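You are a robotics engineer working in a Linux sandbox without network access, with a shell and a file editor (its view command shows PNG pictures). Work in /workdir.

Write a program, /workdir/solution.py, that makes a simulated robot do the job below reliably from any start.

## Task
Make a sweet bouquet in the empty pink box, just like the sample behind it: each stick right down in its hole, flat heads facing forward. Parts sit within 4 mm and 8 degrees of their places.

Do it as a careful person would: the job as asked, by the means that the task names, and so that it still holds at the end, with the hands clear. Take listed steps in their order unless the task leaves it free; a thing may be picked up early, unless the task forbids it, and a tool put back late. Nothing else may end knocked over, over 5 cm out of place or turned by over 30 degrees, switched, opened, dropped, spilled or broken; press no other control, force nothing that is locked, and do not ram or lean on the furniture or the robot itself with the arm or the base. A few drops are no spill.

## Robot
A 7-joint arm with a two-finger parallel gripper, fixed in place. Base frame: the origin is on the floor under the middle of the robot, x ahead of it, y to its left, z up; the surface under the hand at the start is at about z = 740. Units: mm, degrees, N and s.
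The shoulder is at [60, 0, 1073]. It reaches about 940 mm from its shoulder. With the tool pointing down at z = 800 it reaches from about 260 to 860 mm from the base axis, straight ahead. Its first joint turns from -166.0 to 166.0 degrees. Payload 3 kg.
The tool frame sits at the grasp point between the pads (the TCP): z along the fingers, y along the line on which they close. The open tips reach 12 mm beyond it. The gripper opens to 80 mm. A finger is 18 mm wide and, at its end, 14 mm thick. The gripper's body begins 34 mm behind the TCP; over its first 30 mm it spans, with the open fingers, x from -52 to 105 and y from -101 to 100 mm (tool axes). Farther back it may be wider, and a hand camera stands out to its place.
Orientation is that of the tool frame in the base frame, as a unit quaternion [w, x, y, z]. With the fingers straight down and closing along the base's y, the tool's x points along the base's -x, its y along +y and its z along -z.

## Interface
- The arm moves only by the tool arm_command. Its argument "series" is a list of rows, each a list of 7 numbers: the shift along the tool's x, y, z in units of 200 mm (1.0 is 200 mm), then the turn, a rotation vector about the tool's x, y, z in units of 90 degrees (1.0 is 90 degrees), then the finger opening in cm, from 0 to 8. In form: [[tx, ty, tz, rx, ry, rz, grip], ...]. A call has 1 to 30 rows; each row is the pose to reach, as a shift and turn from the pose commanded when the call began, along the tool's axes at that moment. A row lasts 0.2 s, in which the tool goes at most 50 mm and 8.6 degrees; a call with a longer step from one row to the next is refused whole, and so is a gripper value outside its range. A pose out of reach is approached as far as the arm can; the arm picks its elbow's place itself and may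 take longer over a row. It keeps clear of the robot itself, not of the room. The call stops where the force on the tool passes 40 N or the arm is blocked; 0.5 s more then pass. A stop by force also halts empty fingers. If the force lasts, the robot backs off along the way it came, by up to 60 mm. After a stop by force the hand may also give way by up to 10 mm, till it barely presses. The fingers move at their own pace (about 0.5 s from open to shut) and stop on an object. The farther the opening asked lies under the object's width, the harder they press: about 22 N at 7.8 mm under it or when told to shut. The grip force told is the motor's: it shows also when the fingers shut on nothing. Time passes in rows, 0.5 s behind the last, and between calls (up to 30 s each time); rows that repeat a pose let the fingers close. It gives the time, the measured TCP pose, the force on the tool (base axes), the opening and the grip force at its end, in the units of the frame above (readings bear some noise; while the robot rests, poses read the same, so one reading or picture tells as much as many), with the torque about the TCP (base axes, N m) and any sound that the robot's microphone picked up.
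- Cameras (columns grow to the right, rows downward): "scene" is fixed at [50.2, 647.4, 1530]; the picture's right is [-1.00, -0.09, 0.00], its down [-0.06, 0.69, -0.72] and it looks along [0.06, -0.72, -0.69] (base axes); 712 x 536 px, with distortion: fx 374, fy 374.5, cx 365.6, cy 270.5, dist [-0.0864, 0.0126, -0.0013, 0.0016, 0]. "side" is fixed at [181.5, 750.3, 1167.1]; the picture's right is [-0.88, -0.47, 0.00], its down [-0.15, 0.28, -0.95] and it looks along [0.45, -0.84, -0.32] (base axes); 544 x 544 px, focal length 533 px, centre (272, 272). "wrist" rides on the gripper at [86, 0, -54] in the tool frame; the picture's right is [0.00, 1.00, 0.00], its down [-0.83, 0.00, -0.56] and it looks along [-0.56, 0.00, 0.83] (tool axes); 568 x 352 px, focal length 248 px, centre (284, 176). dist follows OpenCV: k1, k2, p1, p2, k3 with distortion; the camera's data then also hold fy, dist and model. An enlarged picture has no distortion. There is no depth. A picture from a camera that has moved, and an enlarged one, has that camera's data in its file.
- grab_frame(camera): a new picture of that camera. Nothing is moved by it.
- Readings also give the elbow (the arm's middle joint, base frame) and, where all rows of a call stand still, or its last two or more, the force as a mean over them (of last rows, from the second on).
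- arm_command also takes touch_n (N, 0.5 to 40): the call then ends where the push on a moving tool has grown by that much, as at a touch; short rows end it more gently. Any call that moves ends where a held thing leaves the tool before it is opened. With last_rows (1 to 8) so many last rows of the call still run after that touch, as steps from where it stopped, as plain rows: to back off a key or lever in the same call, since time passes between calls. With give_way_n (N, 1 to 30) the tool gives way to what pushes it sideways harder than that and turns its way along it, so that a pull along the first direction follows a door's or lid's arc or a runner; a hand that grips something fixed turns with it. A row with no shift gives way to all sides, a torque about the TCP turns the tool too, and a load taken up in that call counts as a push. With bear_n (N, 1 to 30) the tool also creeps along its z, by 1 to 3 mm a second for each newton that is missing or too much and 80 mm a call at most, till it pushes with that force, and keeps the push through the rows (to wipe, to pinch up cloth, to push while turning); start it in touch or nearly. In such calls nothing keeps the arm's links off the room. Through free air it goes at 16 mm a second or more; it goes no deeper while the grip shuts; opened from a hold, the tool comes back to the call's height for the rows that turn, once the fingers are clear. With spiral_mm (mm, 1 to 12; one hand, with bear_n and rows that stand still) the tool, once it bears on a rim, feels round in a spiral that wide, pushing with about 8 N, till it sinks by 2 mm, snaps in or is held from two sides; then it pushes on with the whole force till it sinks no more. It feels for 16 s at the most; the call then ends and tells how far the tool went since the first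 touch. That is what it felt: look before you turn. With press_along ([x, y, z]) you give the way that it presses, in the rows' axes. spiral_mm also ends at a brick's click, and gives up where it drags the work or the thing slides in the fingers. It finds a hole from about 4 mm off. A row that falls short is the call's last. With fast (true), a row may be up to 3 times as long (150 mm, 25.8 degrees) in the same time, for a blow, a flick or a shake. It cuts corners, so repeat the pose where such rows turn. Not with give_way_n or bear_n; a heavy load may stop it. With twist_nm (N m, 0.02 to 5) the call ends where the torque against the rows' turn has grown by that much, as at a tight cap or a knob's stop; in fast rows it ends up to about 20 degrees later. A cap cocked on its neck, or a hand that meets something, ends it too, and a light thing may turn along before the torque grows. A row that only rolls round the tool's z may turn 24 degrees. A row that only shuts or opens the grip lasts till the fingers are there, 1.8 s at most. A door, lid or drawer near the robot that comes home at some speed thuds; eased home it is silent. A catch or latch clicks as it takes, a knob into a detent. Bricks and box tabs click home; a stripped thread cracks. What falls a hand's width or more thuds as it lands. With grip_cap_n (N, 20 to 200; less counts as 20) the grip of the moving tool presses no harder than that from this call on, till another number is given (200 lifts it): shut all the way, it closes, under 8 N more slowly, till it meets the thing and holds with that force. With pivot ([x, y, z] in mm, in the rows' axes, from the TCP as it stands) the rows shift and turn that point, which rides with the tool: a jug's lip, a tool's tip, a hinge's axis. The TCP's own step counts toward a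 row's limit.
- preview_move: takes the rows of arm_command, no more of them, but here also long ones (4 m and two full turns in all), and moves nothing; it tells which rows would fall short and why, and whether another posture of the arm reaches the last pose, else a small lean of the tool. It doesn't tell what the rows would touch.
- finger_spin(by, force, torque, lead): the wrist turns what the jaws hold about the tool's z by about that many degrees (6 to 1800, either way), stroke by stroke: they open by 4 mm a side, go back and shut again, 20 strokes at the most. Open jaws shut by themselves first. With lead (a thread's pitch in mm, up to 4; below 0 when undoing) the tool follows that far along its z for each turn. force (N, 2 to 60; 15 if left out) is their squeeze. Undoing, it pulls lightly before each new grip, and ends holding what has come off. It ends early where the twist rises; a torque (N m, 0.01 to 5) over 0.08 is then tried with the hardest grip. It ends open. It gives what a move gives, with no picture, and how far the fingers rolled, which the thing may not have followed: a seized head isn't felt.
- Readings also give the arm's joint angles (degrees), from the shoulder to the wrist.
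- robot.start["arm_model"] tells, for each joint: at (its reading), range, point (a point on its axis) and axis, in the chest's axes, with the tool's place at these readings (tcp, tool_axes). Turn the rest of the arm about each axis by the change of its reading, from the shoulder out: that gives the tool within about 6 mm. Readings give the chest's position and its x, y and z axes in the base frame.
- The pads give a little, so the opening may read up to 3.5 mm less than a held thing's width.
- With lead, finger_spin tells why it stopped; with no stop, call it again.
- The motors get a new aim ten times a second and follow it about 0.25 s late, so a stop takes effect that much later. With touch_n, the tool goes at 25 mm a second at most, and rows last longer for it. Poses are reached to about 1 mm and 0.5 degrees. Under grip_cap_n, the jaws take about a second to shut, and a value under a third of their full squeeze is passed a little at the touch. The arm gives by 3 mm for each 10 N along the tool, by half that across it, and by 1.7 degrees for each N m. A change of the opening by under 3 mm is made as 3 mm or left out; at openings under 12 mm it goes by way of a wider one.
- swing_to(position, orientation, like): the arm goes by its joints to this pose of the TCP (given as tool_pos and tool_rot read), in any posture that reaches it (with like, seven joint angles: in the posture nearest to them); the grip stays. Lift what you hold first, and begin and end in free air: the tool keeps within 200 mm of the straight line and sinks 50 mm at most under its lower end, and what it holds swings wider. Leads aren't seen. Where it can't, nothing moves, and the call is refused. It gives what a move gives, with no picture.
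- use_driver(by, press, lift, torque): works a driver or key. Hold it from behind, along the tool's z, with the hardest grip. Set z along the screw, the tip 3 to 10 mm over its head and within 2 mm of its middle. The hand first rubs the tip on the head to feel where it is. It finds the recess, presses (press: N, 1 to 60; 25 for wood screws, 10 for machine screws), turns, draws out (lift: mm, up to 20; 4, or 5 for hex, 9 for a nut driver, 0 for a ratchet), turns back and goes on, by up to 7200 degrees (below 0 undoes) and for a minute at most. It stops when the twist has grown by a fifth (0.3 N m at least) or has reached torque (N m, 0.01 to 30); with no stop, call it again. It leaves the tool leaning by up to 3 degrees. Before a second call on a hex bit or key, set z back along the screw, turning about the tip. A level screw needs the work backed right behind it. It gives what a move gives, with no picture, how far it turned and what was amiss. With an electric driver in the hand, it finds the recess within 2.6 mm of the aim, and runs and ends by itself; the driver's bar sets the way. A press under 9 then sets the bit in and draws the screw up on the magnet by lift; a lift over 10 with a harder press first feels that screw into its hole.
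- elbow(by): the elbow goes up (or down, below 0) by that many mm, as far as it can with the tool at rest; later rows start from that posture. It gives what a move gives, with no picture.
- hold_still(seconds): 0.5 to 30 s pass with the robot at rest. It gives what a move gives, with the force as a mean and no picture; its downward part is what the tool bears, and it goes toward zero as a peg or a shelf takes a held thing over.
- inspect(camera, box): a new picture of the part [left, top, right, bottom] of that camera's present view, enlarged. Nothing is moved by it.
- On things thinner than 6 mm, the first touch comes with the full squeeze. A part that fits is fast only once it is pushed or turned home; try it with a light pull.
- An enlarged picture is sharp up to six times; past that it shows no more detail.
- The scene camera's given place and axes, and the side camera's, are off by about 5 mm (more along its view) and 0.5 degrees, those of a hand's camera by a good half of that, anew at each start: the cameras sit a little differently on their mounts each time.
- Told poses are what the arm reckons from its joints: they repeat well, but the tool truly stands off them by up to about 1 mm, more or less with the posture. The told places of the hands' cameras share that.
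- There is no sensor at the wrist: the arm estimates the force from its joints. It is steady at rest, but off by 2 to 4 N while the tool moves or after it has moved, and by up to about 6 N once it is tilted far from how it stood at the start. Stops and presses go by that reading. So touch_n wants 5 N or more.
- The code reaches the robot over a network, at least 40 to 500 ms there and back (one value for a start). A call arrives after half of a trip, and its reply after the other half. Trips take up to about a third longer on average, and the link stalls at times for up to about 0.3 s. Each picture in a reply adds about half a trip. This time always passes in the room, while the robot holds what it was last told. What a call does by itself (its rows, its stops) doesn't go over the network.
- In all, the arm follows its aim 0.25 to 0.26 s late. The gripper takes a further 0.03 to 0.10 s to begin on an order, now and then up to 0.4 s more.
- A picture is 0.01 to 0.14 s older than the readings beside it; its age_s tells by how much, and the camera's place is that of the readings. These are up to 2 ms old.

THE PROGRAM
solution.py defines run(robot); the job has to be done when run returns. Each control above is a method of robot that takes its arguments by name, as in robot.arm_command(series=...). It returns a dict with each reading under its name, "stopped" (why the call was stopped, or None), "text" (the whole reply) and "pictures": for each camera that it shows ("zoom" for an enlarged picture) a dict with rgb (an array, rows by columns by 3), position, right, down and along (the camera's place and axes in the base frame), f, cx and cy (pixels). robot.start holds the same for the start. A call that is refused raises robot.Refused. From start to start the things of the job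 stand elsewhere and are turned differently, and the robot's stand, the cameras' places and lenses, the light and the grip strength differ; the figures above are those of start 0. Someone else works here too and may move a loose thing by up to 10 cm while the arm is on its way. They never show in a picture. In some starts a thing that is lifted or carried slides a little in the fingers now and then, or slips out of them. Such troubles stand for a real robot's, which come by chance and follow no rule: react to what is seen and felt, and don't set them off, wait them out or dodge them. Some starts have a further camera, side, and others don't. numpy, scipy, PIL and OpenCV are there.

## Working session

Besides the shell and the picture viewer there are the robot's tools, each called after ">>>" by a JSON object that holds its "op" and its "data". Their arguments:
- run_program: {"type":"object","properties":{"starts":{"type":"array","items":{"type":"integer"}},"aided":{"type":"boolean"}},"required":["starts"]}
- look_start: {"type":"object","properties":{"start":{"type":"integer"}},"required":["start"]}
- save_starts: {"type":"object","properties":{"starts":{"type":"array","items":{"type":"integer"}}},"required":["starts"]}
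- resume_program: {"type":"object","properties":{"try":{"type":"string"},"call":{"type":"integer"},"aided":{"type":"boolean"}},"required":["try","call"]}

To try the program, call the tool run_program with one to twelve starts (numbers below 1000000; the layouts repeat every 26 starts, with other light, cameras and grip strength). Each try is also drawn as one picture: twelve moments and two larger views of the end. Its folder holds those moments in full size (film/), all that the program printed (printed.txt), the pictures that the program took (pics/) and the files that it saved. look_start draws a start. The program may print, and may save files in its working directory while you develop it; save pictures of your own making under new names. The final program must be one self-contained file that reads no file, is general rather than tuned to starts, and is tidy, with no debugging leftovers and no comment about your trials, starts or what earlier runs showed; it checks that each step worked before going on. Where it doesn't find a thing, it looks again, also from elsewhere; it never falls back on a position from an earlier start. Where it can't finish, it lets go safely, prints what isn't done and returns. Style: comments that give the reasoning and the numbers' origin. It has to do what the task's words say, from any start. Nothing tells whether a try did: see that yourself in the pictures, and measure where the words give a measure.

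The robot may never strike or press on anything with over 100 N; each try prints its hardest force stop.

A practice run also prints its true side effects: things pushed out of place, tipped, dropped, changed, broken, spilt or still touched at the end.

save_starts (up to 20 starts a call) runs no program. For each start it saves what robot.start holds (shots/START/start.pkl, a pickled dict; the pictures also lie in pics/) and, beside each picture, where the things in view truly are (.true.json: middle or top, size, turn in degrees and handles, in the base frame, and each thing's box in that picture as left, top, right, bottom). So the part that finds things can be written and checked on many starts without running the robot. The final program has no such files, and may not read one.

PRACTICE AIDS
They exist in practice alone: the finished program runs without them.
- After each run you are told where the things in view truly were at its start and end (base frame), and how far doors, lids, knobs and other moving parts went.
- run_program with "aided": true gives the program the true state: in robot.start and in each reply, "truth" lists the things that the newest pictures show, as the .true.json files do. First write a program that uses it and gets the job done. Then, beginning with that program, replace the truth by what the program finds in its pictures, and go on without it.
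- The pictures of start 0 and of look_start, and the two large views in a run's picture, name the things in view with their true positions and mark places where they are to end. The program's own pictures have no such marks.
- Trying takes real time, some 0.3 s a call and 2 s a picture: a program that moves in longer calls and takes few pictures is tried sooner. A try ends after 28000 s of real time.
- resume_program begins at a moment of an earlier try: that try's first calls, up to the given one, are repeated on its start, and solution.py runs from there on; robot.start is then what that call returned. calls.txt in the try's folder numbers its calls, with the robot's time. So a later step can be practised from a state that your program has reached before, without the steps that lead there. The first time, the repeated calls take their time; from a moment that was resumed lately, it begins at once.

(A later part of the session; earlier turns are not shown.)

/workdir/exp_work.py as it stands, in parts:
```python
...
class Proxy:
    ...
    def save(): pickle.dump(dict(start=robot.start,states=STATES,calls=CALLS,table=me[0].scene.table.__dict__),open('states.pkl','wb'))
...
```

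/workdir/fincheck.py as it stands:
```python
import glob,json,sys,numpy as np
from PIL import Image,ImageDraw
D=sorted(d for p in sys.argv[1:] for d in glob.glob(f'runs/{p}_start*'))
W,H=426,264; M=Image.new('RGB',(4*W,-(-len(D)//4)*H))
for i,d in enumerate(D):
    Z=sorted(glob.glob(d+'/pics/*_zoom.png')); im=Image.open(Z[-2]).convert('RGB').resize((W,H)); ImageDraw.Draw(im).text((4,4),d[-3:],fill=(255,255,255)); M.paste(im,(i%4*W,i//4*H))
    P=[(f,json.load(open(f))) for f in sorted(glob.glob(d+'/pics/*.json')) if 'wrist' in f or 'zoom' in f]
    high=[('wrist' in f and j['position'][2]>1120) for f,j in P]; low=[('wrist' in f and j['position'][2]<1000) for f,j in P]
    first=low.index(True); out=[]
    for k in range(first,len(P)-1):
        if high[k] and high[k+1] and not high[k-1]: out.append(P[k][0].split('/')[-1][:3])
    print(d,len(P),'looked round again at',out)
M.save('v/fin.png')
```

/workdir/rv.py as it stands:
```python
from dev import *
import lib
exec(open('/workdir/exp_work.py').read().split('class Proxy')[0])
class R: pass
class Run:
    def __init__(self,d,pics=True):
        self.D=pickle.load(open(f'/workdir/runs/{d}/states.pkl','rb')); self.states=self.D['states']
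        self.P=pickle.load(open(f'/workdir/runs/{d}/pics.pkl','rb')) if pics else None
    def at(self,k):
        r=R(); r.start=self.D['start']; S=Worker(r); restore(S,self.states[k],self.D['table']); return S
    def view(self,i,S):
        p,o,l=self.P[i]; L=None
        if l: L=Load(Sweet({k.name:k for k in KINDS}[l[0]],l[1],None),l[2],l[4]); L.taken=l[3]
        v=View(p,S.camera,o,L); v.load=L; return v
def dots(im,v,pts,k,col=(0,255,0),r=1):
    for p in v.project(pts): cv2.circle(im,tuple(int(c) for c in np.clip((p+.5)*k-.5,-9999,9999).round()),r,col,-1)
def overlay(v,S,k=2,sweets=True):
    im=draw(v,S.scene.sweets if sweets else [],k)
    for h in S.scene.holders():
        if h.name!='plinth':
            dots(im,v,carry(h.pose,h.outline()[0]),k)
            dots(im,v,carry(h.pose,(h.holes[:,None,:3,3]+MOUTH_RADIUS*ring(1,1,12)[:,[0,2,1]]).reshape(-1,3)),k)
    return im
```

>>> {"op": "run_program", "data": {"starts": [245,246,247,248,249,250,251]}}

```text
start 245: the program ran to its end; ended at 1928 s after 826 calls; force stops 0; side effects: none; picture: runs/082_start245/film.png
truly, at the start (base frame, mm): bouquet box middle [550.0, 359.0, 762.0], turned 63.0 degrees; ball lollipop middle [244.0, 581.0, 785.0], turned -44.0 degrees; ball lollipop middle [351.0, 478.0, 785.0], turned -44.0 degrees; swirl lollipop middle [288.0, 625.0, 806.0], turned -44.0 degrees; bow pick middle [341.0, 574.0, 774.0], turned -44.0 degrees; swirl lollipop middle [394.0, 523.0, 806.0], turned -44.0 degrees; toffee pick middle [331.0, 668.0, 831.0], turned -44.0 degrees; star pick middle [384.0, 616.0, 828.0], turned -44.0 degrees; toffee pick middle [491.0, 557.0, 747.0], turned -174.0 degrees; ball lollipop middle [637.0, 201.0, 785.0], turned -45.0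 degrees; ball lollipop middle [689.0, 149.0, 785.0], turned -45.0 degrees; ball lollipop middle [662.0, 35.0, 753.0], turned -55.0 degrees; swirl lollipop middle [637.0, 308.0, 746.0], turned 149.0 degrees; swirl lollipop middle [895.0, 162.0, 753.0], turned -46.0 degrees; star pick middle [725.0, 287.0, 828.0], turned -45.0 degrees; toffee pick middle [881.0, 176.0, 747.0], turned -175.0 degrees
truly, at the end (base frame, mm): bouquet box middle [550.0, 359.0, 762.0], turned 63.0 degrees; ball lollipop middle [547.0, 316.0, 793.0], turned -89.0 degrees; ball lollipop middle [601.0, 422.0, 792.0], turned -125.0 degrees; swirl lollipop middle [544.0, 389.0, 815.0], turned 65.0 degrees; bow pick middle [594.0, 338.0, 783.0], turned -116.0 degrees; swirl lollipop middle [506.0, 306.0, 813.0], turned -117.0 degrees; toffee pick middle [486.0, 337.0, 839.0], turned -117.0 degrees; star pick middle [467.0, 298.0, 833.0], turned -116.0 degrees; toffee pick middle [509.0, 384.0, 840.0], turned -117.0 degrees; ball lollipop middle [564.0, 354.0, 794.0], turned -119.0 degrees; ball lollipop middle [530.0, 281.0, 792.0], turned -125.0 degrees; ball lollipop middle [582.0, 388.0, 793.0], turned 74.0 degrees; swirl lollipop middle [566.0, 427.0, 813.0], turned -117.0 degrees; swirl lollipop middle [525.0, 345.0, 815.0], turned -117.0 degrees; star pick middle [549.0, 463.0, 833.0], turned -117.0 degrees; toffee pick middle [530.0, 424.0, 839.0], turned 64.0 degrees
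The bouquet is made: 15 sweets stand as in the sample.

start 246: the program ran to its end; ended at 1125 s after 472 calls; force stops 0; side effects: none; picture: runs/082_start246/film.png
truly, at the start (base frame, mm): bouquet box middle [663.0, -101.0, 762.0], turned -86.0 degrees; ball lollipop middle [548.0, 205.0, 785.0], turned -93.0 degrees; ball lollipop middle [540.0, 57.0, 785.0], turned -93.0 degrees; swirl lollipop middle [608.0, 201.0, 806.0], turned -93.0 degrees; bow pick middle [605.0, 128.0, 774.0], turned -93.0 degrees; swirl lollipop middle [602.0, 54.0, 806.0], turned -93.0 degrees; toffee pick middle [874.0, 318.0, 747.0], turned -88.0 degrees; star pick middle [665.0, 123.0, 828.0], turned -93.0 degrees; toffee pick middle [661.0, 51.0, 831.0], turned -93.0 degrees; ball lollipop middle [542.0, -308.0, 785.0], turned -90.0 degrees; ball lollipop middle [543.0, -382.0, 785.0], turned -90.0 degrees; ball lollipop middle [501.0, -483.0, 753.0], turned -14.0 degrees; swirl lollipop middle [606.0, -308.0, 806.0], turned -90.0 degrees; swirl lollipop middle [606.0, -456.0, 806.0], turned -90.0 degrees; star pick middle [666.0, -309.0, 828.0], turned -90.0 degrees; toffee pick middle [698.0, -465.0, 747.0], turned 159.0 degrees
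truly, at the end (base frame, mm): bouquet box middle [663.0, -101.0, 762.0], turned -86.0 degrees; ball lollipop middle [644.0, -62.0, 793.0], turned -53.0 degrees; ball lollipop middle [641.0, -24.0, 792.0], turned -91.0 degrees; swirl lollipop middle [680.0, -125.0, 815.0], turned -86.0 degrees; bow pick middle [615.0, -105.0, 783.0], turned 94.0 degrees; swirl lollipop middle [675.0, -32.0, 813.0], turned -86.0 degrees; toffee pick middle [713.0, -147.0, 839.0], turned -86.0 degrees; star pick middle [716.0, -190.0, 833.0], turned 94.0 degrees; toffee pick middle [706.0, -50.0, 839.0], turned -86.0 degrees; ball lollipop middle [647.0, -104.0, 794.0], turned 96.0 degrees; ball lollipop middle [652.0, -181.0, 792.0], turned 97.0 degrees; ball lollipop middle [650.0, -143.0, 793.0], turned -68.0 degrees; swirl lollipop middle [684.0, -168.0, 813.0], turned -86.0 degrees; swirl lollipop middle [678.0, -76.0, 815.0], turned 94.0 degrees; star pick middle [704.0, -6.0, 833.0], turned 94.0 degrees; toffee pick middle [710.0, -100.0, 840.0], turned -86.0 degrees
The bouquet is made: 15 sweets stand as in the sample.

start 247: the program ran to its end; ended at 1181 s after 535 calls; force stops 0; side effects: none; picture: runs/082_start247/film.png
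truly, at the start (base frame, mm): bouquet box middle [633.0, -122.0, 762.0], turned -113.0 degrees; ball lollipop middle [542.0, 216.0, 785.0], turned -90.0 degrees; ball lollipop middle [544.0, 68.0, 785.0], turned -90.0 degrees; swirl lollipop middle [580.0, 330.0, 746.0], turned -61.0 degrees; bow pick middle [605.0, 142.0, 774.0], turned -90.0 degrees; swirl lollipop middle [606.0, 68.0, 806.0], turned -90.0 degrees; toffee pick middle [665.0, 215.0, 831.0], turned -90.0 degrees; star pick middle [665.0, 140.0, 828.0], turned -90.0 degrees; toffee pick middle [665.0, 68.0, 831.0], turned -90.0 degrees; ball lollipop middle [542.0, -296.0, 785.0], turned -91.0 degrees; ball lollipop middle [541.0, -370.0, 785.0], turned -91.0 degrees; ball lollipop middle [384.0, -378.0, 753.0], turned -87.0 degrees; swirl lollipop middle [698.0, -339.0, 774.0], turned 31.0 degrees; swirl lollipop middle [652.0, -542.0, 746.0], turned 107.0 degrees; star pick middle [665.0, -299.0, 828.0], turned -91.0 degrees; toffee pick middle [761.0, -364.0, 747.0], turned 6.0 degrees
truly, at the end (base frame, mm): bouquet box middle [633.0, -122.0, 762.0], turned -113.0 degrees; ball lollipop middle [634.0, -78.0, 793.0], turned -114.0 degrees; ball lollipop middle [588.0, -188.0, 792.0], turned 81.0 degrees; swirl lollipop middle [658.0, -106.0, 815.0], turned 67.0 degrees; bow pick middle [589.0, -103.0, 783.0], turned 67.0 degrees; swirl lollipop middle [675.0, -66.0, 813.0], turned 67.0 degrees; toffee pick middle [696.0, -96.0, 839.0], turned -113.0 degrees; star pick middle [640.0, -226.0, 833.0], turned 66.0 degrees; toffee pick middle [676.0, -144.0, 840.0], turned 66.0 degrees; ball lollipop middle [617.0, -116.0, 794.0], turned -116.0 degrees; ball lollipop middle [650.0, -43.0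, 792.0], turned -17.0 degrees; ball lollipop middle [604.0, -153.0, 793.0], turned -99.0 degrees; swirl lollipop middle [621.0, -191.0, 813.0], turned -113.0 degrees; swirl lollipop middle [638.0, -150.0, 815.0], turned -113.0 degrees; star pick middle [713.0, -56.0, 833.0], turned 67.0 degrees; toffee pick middle [657.0, -185.0, 839.0], turned 67.0 degrees
The bouquet is made: 15 sweets stand as in the sample.

start 248: the program ran to its end; ended at 1588 s after 635 calls; force stops 0; side effects: none; picture: runs/082_start248/film.png
truly, at the start (base frame, mm): bouquet box middle [606.0, -21.0, 762.0], turned -86.0 degrees; ball lollipop middle [563.0, 340.0, 785.0], turned -95.0 degrees; ball lollipop middle [551.0, 192.0, 785.0], turned -95.0 degrees; swirl lollipop middle [624.0, 334.0, 806.0], turned -95.0 degrees; bow pick middle [618.0, 261.0, 774.0], turned -95.0 degrees; swirl lollipop middle [612.0, 187.0, 806.0], turned -95.0 degrees; toffee pick middle [685.0, 327.0, 831.0], turned -95.0 degrees; star pick middle [679.0, 254.0, 828.0], turned -95.0 degrees; toffee pick middle [707.0, 96.0, 747.0], turned -85.0 degrees; ball lollipop middle [519.0, -207.0, 785.0], turned -85.0 degrees; ball lollipop middle [525.0, -281.0, 785.0], turned -85.0 degrees; ball lollipop middle [531.0, -354.0, 785.0], turned -85.0 degrees; swirl lollipop middle [582.0, -202.0, 806.0], turned -85.0 degrees; swirl lollipop middle [594.0, -349.0, 806.0], turned -85.0 degrees; star pick middle [642.0, -198.0, 828.0], turned -85.0 degrees; toffee pick middle [817.0, -275.0, 747.0], turned 2.0 degrees
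truly, at the end (base frame, mm): bouquet box middle [606.0, -21.0, 762.0], turned -86.0 degrees; ball lollipop middle [593.0, -62.0, 793.0], turned 4.0 degrees; ball lollipop middle [595.0, -101.0, 792.0], turned 130.0 degrees; swirl lollipop middle [624.0, -44.0, 815.0], turned -86.0 degrees; bow pick middle [559.0, -25.0, 783.0], turned 94.0 degrees; swirl lollipop middle [627.0, -88.0, 813.0], turned 93.0 degrees; toffee pick middle [650.0, 31.0, 839.0], turned -86.0 degrees; star pick middle [659.0, -110.0, 833.0], turned -86.0 degrees; toffee pick middle [654.0, -22.0, 840.0], turned 94.0 degrees; ball lollipop middle [590.0, -23.0, 794.0], turned 93.0 degrees; ball lollipop middle [585.0, 57.0, 792.0], turned 118.0 degrees; ball lollipop middle [587.0, 18.0, 793.0], turned -176.0 degrees; swirl lollipop middle [619.0, 48.0, 813.0], turned -87.0 degrees; swirl lollipop middle [621.0, 4.0, 815.0], turned 93.0 degrees; star pick middle [648.0, 74.0, 833.0], turned -87.0 degrees; toffee pick middle [657.0, -67.0, 839.0], turned 93.0 degrees
The bouquet is made: 15 sweets stand as in the sample.

start 249: the program ran to its end; ended at 1124 s after 463 calls; force stops 0; side effects: none; picture: runs/082_start249/film.png
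truly, at the start (base frame, mm): bouquet box middle [433.0, 459.0, 762.0], turned -173.0 degrees; ball lollipop middle [129.0, 679.0, 785.0], turned -44.0 degrees; ball lollipop middle [236.0, 576.0, 785.0], turned -44.0 degrees; swirl lollipop middle [173.0, 722.0, 806.0], turned -44.0 degrees; bow pick middle [226.0, 672.0, 774.0], turned -44.0 degrees; swirl lollipop middle [280.0, 621.0, 806.0], turned -44.0 degrees; toffee pick middle [216.0, 766.0, 831.0], turned -44.0 degrees; star pick middle [269.0, 714.0, 828.0], turned -44.0 degrees; toffee pick middle [321.0, 663.0, 831.0], turned -44.0 degrees; ball lollipop middle [531.0, 307.0, 785.0], turned -45.0 degrees; ball lollipop middle [583.0, 255.0, 785.0], turned -45.0 degrees; ball lollipop middle [635.0, 143.0, 753.0], turned 75.0 degrees; swirl lollipop middle [671.0, 345.0, 806.0], turned 135.0 degrees; swirl lollipop middle [680.0, 247.0, 806.0], turned -45.0 degrees; star pick middle [617.0, 395.0, 828.0], turned -45.0 degrees; toffee pick middle [807.0, 346.0, 747.0], turned 96.0 degrees
truly, at the end (base frame, mm): bouquet box middle [433.0, 459.0, 762.0], turned -173.0 degrees; ball lollipop middle [471.0, 480.0, 793.0], turned -49.0 degrees; ball lollipop middle [353.0, 465.0, 792.0], turned 10.0 degrees; swirl lollipop middle [411.0, 441.0, 815.0], turned 7.0 degrees; bow pick middle [427.0, 506.0, 783.0], turned 7.0 degrees; swirl lollipop middle [368.0, 435.0, 813.0], turned 7.0 degrees; toffee pick middle [487.0, 419.0, 839.0], turned 7.0 degrees; star pick middle [347.0, 401.0, 833.0], turned 7.0 degrees; toffee pick middle [435.0, 412.0, 840.0], turned 7.0 degrees; ball lollipop middle [430.0, 475.0, 794.0], turned 8.0 degrees; ball lollipop middle [509.0, 485.0, 792.0], turned -2.0 degrees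; ball lollipop middle [391.0, 470.0, 793.0], turned -131.0 degrees; swirl lollipop middle [502.0, 452.0, 813.0], turned -173.0 degrees; swirl lollipop middle [459.0, 447.0, 815.0], turned 7.0 degrees; star pick middle [531.0, 424.0, 833.0], turned 7.0 degrees; toffee pick middle [390.0, 407.0, 839.0], turned 7.0 degrees
The bouquet is made: 15 sweets stand as in the sample.

start 250: the program ran to its end; ended at 1353 s after 528 calls; force stops 1, the hardest at 40 N; side effects: none; picture: runs/082_start250/film.png
truly, at the start (base frame, mm): bouquet box middle [554.0, -103.0, 762.0], turned 149.0 degrees; ball lollipop middle [531.0, 266.0, 785.0], turned -88.0 degrees; ball lollipop middle [535.0, 118.0, 785.0], turned -88.0 degrees; swirl lollipop middle [614.0, 405.0, 746.0], turned 138.0 degrees; bow pick middle [594.0, 194.0, 774.0], turned -88.0 degrees; swirl lollipop middle [597.0, 120.0, 806.0], turned -88.0 degrees; toffee pick middle [653.0, 268.0, 831.0], turned -88.0 degrees; star pick middle [655.0, 194.0, 828.0], turned -88.0 degrees; toffee pick middle [656.0, 122.0, 831.0], turned -88.0 degrees; ball lollipop middle [543.0, -253.0, 785.0], turned -91.0 degrees; ball lollipop middle [542.0, -327.0, 785.0], turned -91.0 degrees; ball lollipop middle [403.0, -387.0, 753.0], turned 128.0 degrees; swirl lollipop middle [606.0, -254.0, 806.0], turned -91.0 degrees; swirl lollipop middle [576.0, -503.0, 746.0], turned 150.0 degrees; star pick middle [666.0, -256.0, 828.0], turned -91.0 degrees; toffee pick middle [663.0, -403.0, 831.0], turned -91.0 degrees
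truly, at the end (base frame, mm): bouquet box middle [554.0, -103.0, 762.0], turned 149.0 degrees; ball lollipop middle [597.0, -110.0, 793.0], turned -30.0 degrees; ball lollipop middle [495.0, -48.0, 792.0], turned 51.0 degrees; swirl lollipop middle [566.0, -129.0, 815.0], turned 149.0 degrees; bow pick middle [578.0, -61.0, 783.0], turned -31.0 degrees; swirl lollipop middle [604.0, -152.0, 813.0], turned -32.0 degrees; toffee pick middle [488.0, -118.0, 839.0], turned -31.0 degrees; star pick middle [451.0, -95.0, 833.0], turned 149.0 degrees; toffee pick middle [527.0, -142.0, 840.0], turned -31.0 degrees; ball lollipop middle [561.0, -89.0, 794.0], turned 59.0 degrees; ball lollipop middle [630.0, -130.0, 792.0], turned 48.0 degrees; ball lollipop middle [528.0, -68.0, 793.0], turned 165.0 degrees; swirl lollipop middle [487.0, -81.0, 813.0], turned -31.0 degrees; swirl lollipop middle [525.0, -104.0, 815.0], turned 149.0 degrees; star pick middle [608.0, -191.0, 833.0], turned -31.0 degrees; toffee pick middle [571.0, -169.0, 839.0], turned -31.0 degrees
The bouquet is made: 15 sweets stand as in the sample.

start 251: the program ran to its end; ended at 1657 s after 611 calls; force stops 0; side effects: none; picture: runs/082_start251/film.png
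truly, at the start (base frame, mm): bouquet box middle [538.0, 408.0, 762.0], turned 58.0 degrees; ball lollipop middle [259.0, 644.0, 785.0], turned -46.0 degrees; ball lollipop middle [363.0, 539.0, 785.0], turned -46.0 degrees; swirl lollipop middle [304.0, 686.0, 806.0], turned -46.0 degrees; bow pick middle [356.0, 635.0, 774.0], turned -46.0 degrees; swirl lollipop middle [499.0, 621.0, 746.0], turned 46.0 degrees; toffee pick middle [349.0, 729.0, 831.0], turned -46.0 degrees; star pick middle [400.0, 676.0, 828.0], turned -46.0 degrees; toffee pick middle [450.0, 623.0, 831.0], turned -46.0 degrees; ball lollipop middle [637.0, 272.0, 785.0], turned -45.0 degrees; ball lollipop middle [689.0, 219.0, 785.0], turned -45.0 degrees; ball lollipop middle [760.0, 82.0, 753.0], turned 174.0 degrees; swirl lollipop middle [682.0, 317.0, 806.0], turned -45.0 degrees; swirl lollipop middle [786.0, 212.0, 806.0], turned -45.0 degrees; star pick middle [725.0, 358.0, 828.0], turned -45.0 degrees; toffee pick middle [828.0, 254.0, 831.0], turned -45.0 degrees
truly, at the end (base frame, mm): bouquet box middle [538.0, 409.0, 762.0], turned 58.0 degrees; ball lollipop middle [530.0, 366.0, 793.0], turned 37.0 degrees; ball lollipop middle [509.0, 334.0, 792.0], turned -86.0 degrees; swirl lollipop middle [511.0, 397.0, 815.0], turned -122.0 degrees; bow pick middle [578.0, 384.0, 783.0], turned 58.0 degrees; swirl lollipop middle [561.0, 475.0, 813.0], turned 58.0 degrees; toffee pick middle [349.0, 729.0, 831.0], turned -46.0 degrees; star pick middle [548.0, 512.0, 833.0], turned -123.0 degrees; toffee pick middle [499.0, 437.0, 840.0], turned -122.0 degrees; ball lollipop middle [552.0, 401.0, 794.0], turned -31.0 degrees; ball lollipop middle [594.0, 467.0, 792.0], turned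 -132.0 degrees; ball lollipop middle [573.0, 434.0, 793.0], turned -33.0 degrees; swirl lollipop middle [488.0, 360.0, 813.0], turned -123.0 degrees; swirl lollipop middle [540.0, 436.0, 815.0], turned 58.0 degrees; star pick middle [449.0, 356.0, 833.0], turned -122.0 degrees; toffee pick middle [472.0, 393.0, 839.0], turned -122.0 degrees
Not done: the orange toffee for hole 13 is not in its place.
```

```bash
cd /workdir && cat >> v/ends.txt <<'E'
245|550 359 63|b 547 316 793|b 601 422 792|s 544 389 815 65|w 594 338 783 -116|s 506 306 813 -117|t 486 337 839 -117|r 467 298 833 -116|t 509 384 840 -117|b 564 354 794|b 530 281 792|b 582 388 793|s 566 427 813 -117|s 525 345 815 -117|r 549 463 833 -117|t 530 424 839 64
246|663 -101 -86|b 644 -62 793|b 641 -24 792|s 680 -125 815 -86|w 615 -105 783 94|s 675 -32 813 -86|t 713 -147 839 -86|r 716 -190 833 94|t 706 -50 839 -86|b 647 -104 794|b 652 -181 792|b 650 -143 793|s 684 -168 813 -86|s 678 -76 815 94|r 704 -6 833 94|t 710 -100 840 -86
247|633 -122 -113|b 634 -78 793|b 588 -188 792|s 658 -106 815 67|w 589 -103 783 67|s 675 -66 813 67|t 696 -96 839 -113|r 640 -226 833 66|t 676 -144 840 66|b 617 -116 794|b 650 -43 792|b 604 -153 793|s 621 -191 813 -113|s 638 -150 815 -113|r 713 -56 833 67|t 657 -185 839 67
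248|606 -21 -86|b 593 -62 793|b 595 -101 792|s 624 -44 815 -86|w 559 -25 783 94|s 627 -88 813 93|t 650 31 839 -86|r 659 -110 833 -86|t 654 -22 840 94|b 590 -23 794|b 585 57 792|b 587 18 793|s 619 48 813 -87|s 621 4 815 93|r 648 74 833 -87|t 657 -67 839 93
249|433 459 -173|b 471 480 793|b 353 465 792|s 411 441 815 7|w 427 506 783 7|s 368 435 813 7|t 487 419 839 7|r 347 401 833 7|t 435 412 840 7|b 430 475 794|b 509 485 792|b 391 470 793|s 502 452 813 -173|s 459 447 815 7|r 531 424 833 7|t 390 407 839 7
250|554 -103 149|b 597 -110 793|b 495 -48 792|s 566 -129 815 149|w 578 -61 783 -31|s 604 -152 813 -32|t 488 -118 839 -31|r 451 -95 833 149|t 527 -142 840 -31|b 561 -89 794|b 630 -130 792|b 528 -68 793|s 487 -81 813 -31|s 525 -104 815 149|r 608 -191 833 -31|t 571 -169 839 -31
E
python3 chk.py 245 246 247 248 249 250; python3 fincheck.py 082; cat > tailpics.py <<'P'
import glob,json,sys
from PIL import Image,ImageDraw
d='runs/'+sys.argv[1]; P=sorted(f for f in glob.glob(d+'/pics/*.png') if 'scene' not in f and 'side' not in f)[int(sys.argv[2]):int(sys.argv[3]) or None]
W,H=284,176; M=Image.new('RGB',(6*W,-(-len(P)//6)*H))
for i,f in enumerate(P):
    im=Image.open(f).convert('RGB').resize((W,H)); ImageDraw.Draw(im).text((3,3),f.split("/")[-1][:-4],fill=(0,255,255)); M.paste(im,(i%6*W,i//6*H))
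M.save('v/tail.png')
P
python3 tailpics.py 082_start251 -48 0; awk '{if($2-p>8)print; p=$2}' runs/082_start251/calls.txt | tail -22
```

```text
245 15 parts; worst 3.8 (hole 12) refined 3.8 (hole 12) h12 [3.7 0.8 0. ], next 3.2; z -1.8..0.5; turn 2 OK
246 15 parts; worst 3.1 (hole 8) refined 2.7 (hole 8) h12 [1.8 0.  0. ], next 2.7; z -1.8..0.5; turn 0 OK
247 15 parts; worst 3.6 (hole 12) refined 3.5 (hole 12) h12 [3.4 0.8 0. ], next 2.5; z -1.8..0.5; turn 1 OK
248 15 parts; worst 4.4 (hole 12) refined 4.0 (hole 12) h12 [4.  0.4 0. ], next 2.9; z -1.8..0.5; turn 1 CHECK
249 15 parts; worst 3.7 (hole 12) refined 3.9 (hole 12) h12 [3.9 0.3 0. ], next 2.9; z -1.8..0.5; turn 0 OK
250 15 parts; worst 3.1 (hole 12) refined 2.7 (hole 12) h12 [2.7 0.5 0. ], next 2.7; z -1.8..0.5; turn 1 OK
runs/082_start245 193 looked round again at ['316', '407', '547', '596']
runs/082_start246 125 looked round again at []
runs/082_start247 139 looked round again at []
runs/082_start248 171 looked round again at ['231', '383', '430', '475', '509']
runs/082_start249 122 looked round again at []
runs/082_start250 136 looked round again at ['262', '393']
runs/082_start251 171 looked round again at ['091', '205', '228', '641']
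56 154.4 s arm_command
61 170.1 s arm_command
81 229.2 s arm_command
101 282.9 s arm_command
121 338.4 s arm_command
139 385.1 s arm_command
157 433.2 s arm_command
177 502.3 s arm_command
190 567.1 s arm_command
219 640.3 s arm_command
223 656.6 s arm_command
227 670.1 s arm_command
231 699.2 s arm_command
249 751.2 s arm_command
276 819.1 s arm_command
300 880.8 s arm_command
314 923.6 s arm_command
342 991.2 s arm_command
374 1067.8 s arm_command
412 1174.8 s arm_command
535 1488.7 s arm_command
556 1547.4 s arm_command
```

View /workdir/v/tail.png

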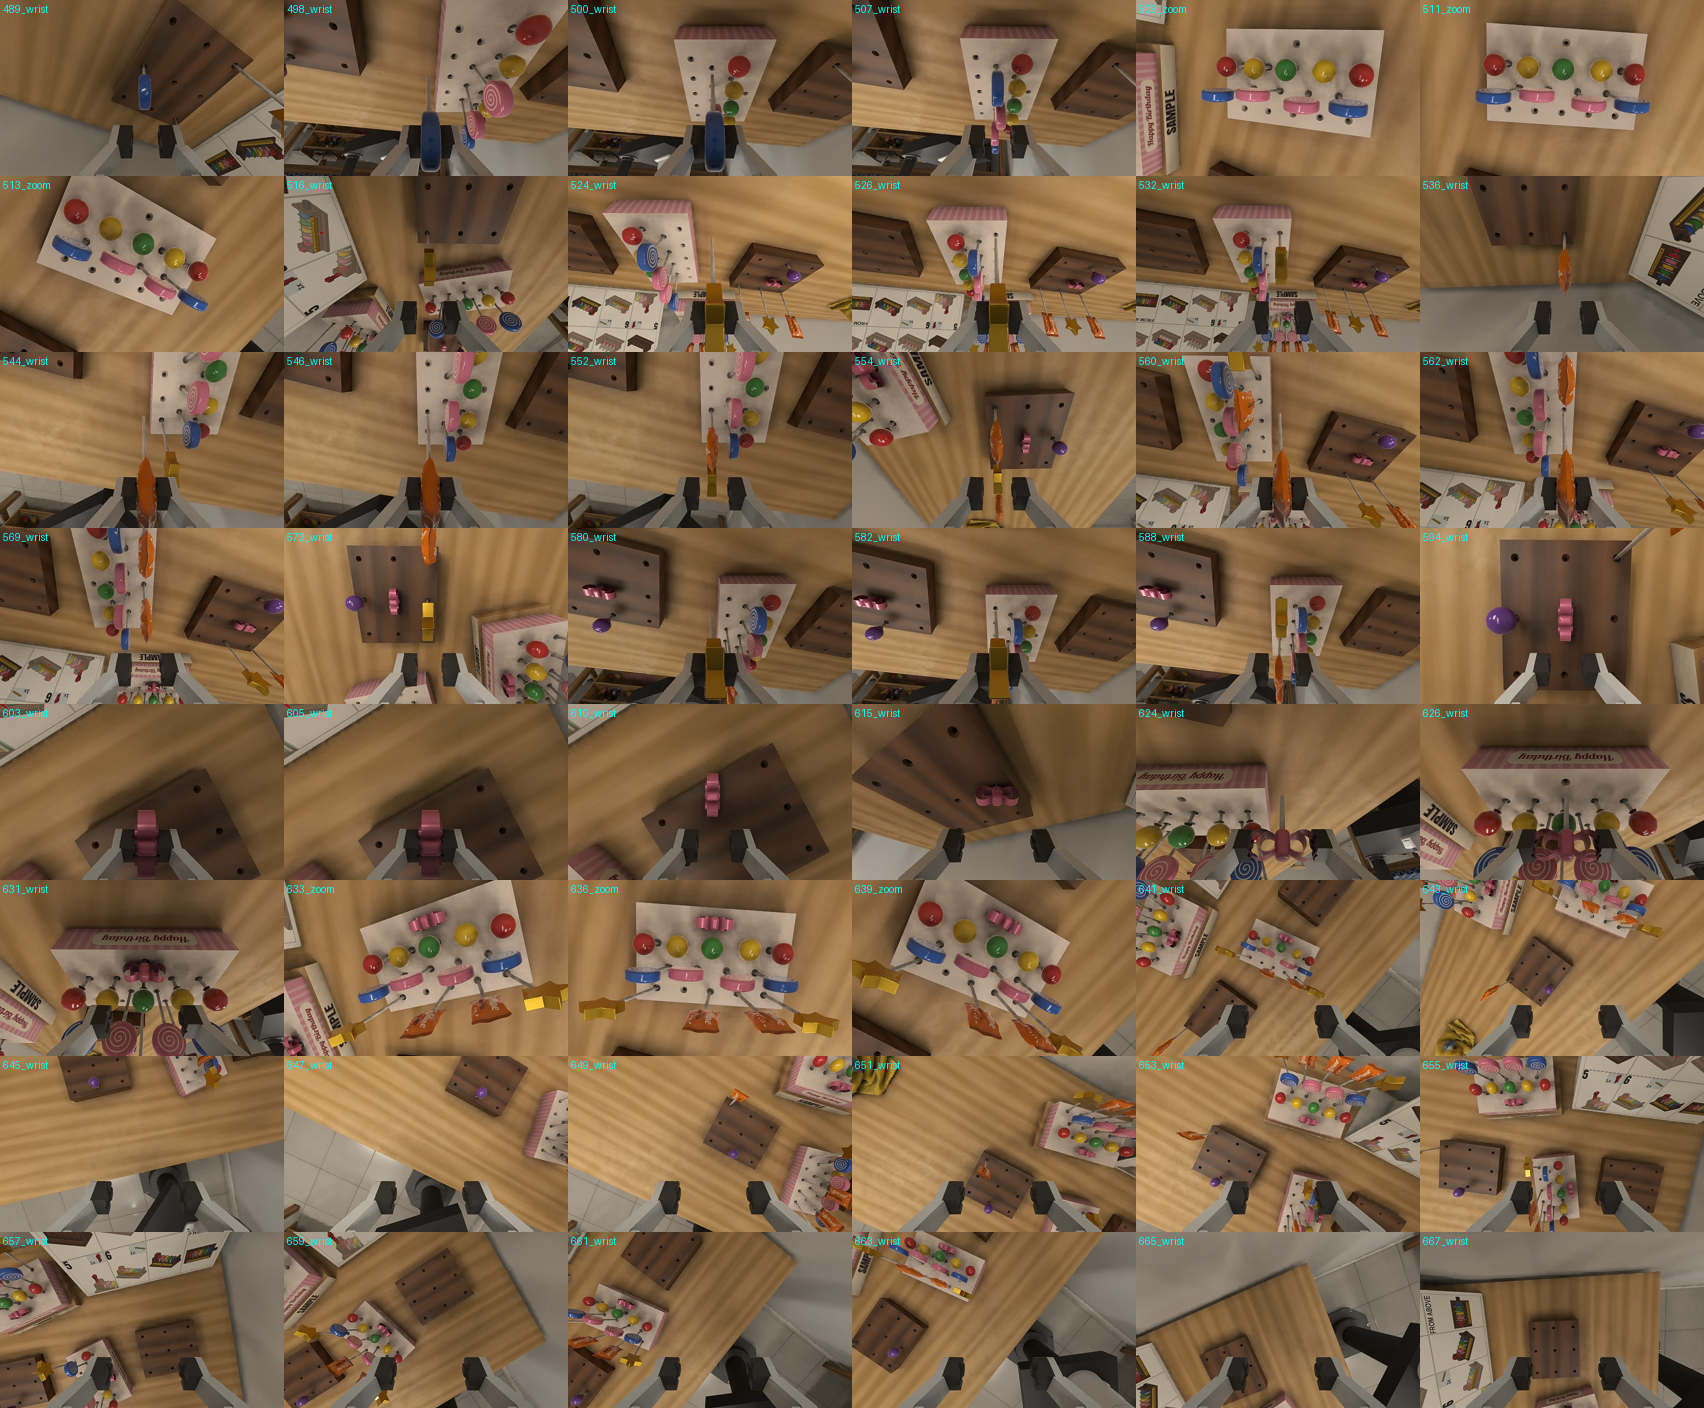

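```bash
cd /workdir && cat t218.py | head -50; python3 tailpics.py 082_start251 0 72
```

```text
from rv import *
import time
r=Run('044_start218',False)
R183={'stopped': None,'tool_pos': [402.6, 237.1, 866.8], 'tool_rot': [0.327, -0.477, 0.792, 0.197],'gripper_width': 25.5,'joint angles': [81.9, 1.5, -48.3, 155.3, 129.4, 27.0, -152.8]}
R185={'stopped': None,'tool_pos': [401.6, 237.0, 1000.3], 'tool_rot': [0.33, -0.476, 0.791, 0.198],'gripper_width': 25.5,'joint angles': [97.7, -36.1, -57.6, 149.5, 127.2, -13.1, -160.1]}
def at(RD):
    S=r.at(6); sc=S.scene; s=[s for s in sc.sweets if not s.holder][0]
    S.arm.reading=RD; S.arm.aim=S.arm.measured(); S.arm.opening=0
    S.arm.load=Load(s,inverse(S.arm.aim)@pose(pos=backed(S.arm.aim,-5)[:3,3]),27.2); sc.sweets.remove(s)
    return S
if __name__=='__main__':
    S=at(R183); sc=S.scene; arm=S.arm; ob=sc.obstacles(); L=arm.load
    for st in sc.stands:
        for h in sc.free_holes(st):
            goal=shifted(pose(pos=st.seat(h,BALL)[:3,3]),DRAW*EZ)@inverse(L.grip)
            q,sl=arm.model.posture(goal[None]); w=find_way(arm,ob,arm.aim,goal,27,L)
            tools=arm.path(arm.aim,goal,step=20,degrees=6); tr=arm.model.track(arm.joints(),tools)
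            print(h,goal[:3,3],q,sl,'way',w and len(w),'track',None if tr is None else tr[-1],ob.hand_room(goal[None],27),ob.arm_room(goal[None])[0])
            print('   backdrops',(backdrops(ob,goal,L)[:9:3]-goal)[:,:3,3].tolist())
```

View /workdir/v/tail.png

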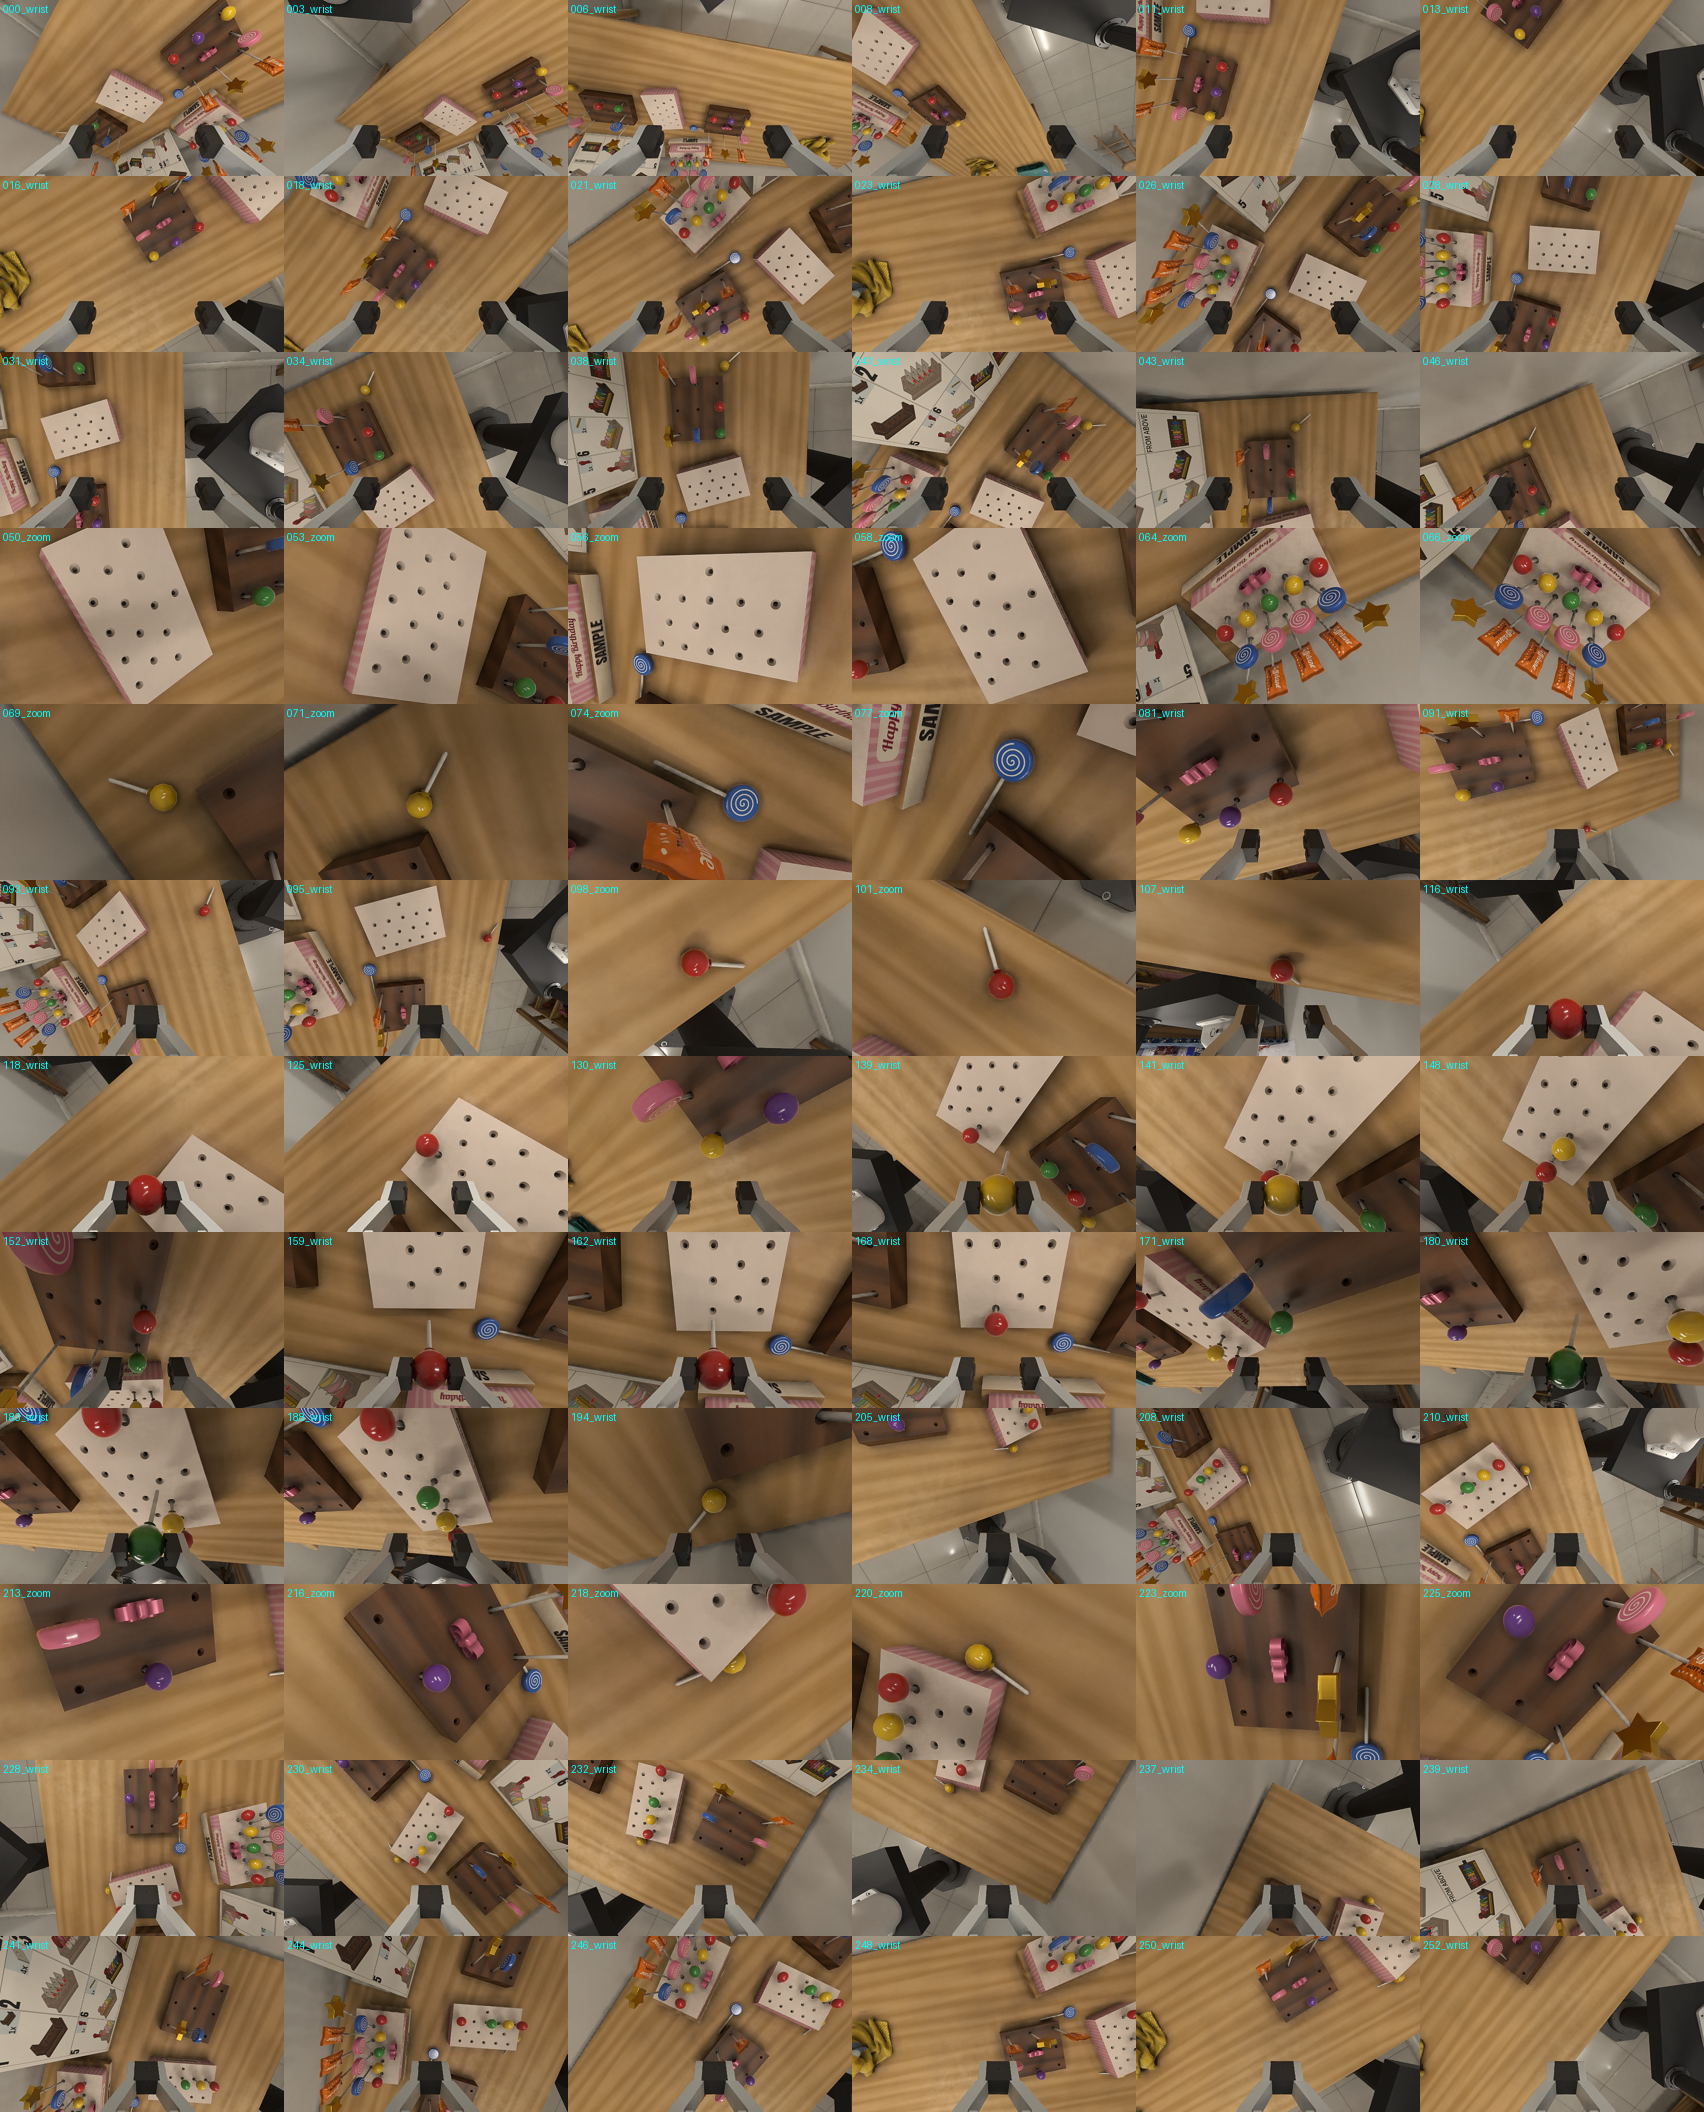

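```bash
cd /workdir && md5sum solution.py v/final_079.py && wc -l solution.py src/*.py && cat runs/082_start251/printed.txt | tail -20
```

```text
3dc2e609c8aee754afce7a7dbac1ae05  solution.py
3dc2e609c8aee754afce7a7dbac1ae05  v/final_079.py
  2846 solution.py
   116 src/a_geom.py
   192 src/b_arm.py
   184 src/c_things.py
   188 src/d_view.py
   216 src/e_find.py
   288 src/f_sweets.py
   208 src/g_room.py
   385 src/h_scene.py
   674 src/i_plan.py
   396 src/j_work.py
    24 src/k_run.py
  5717 total
Not done: the orange toffee for hole 13 is not in its place.
```

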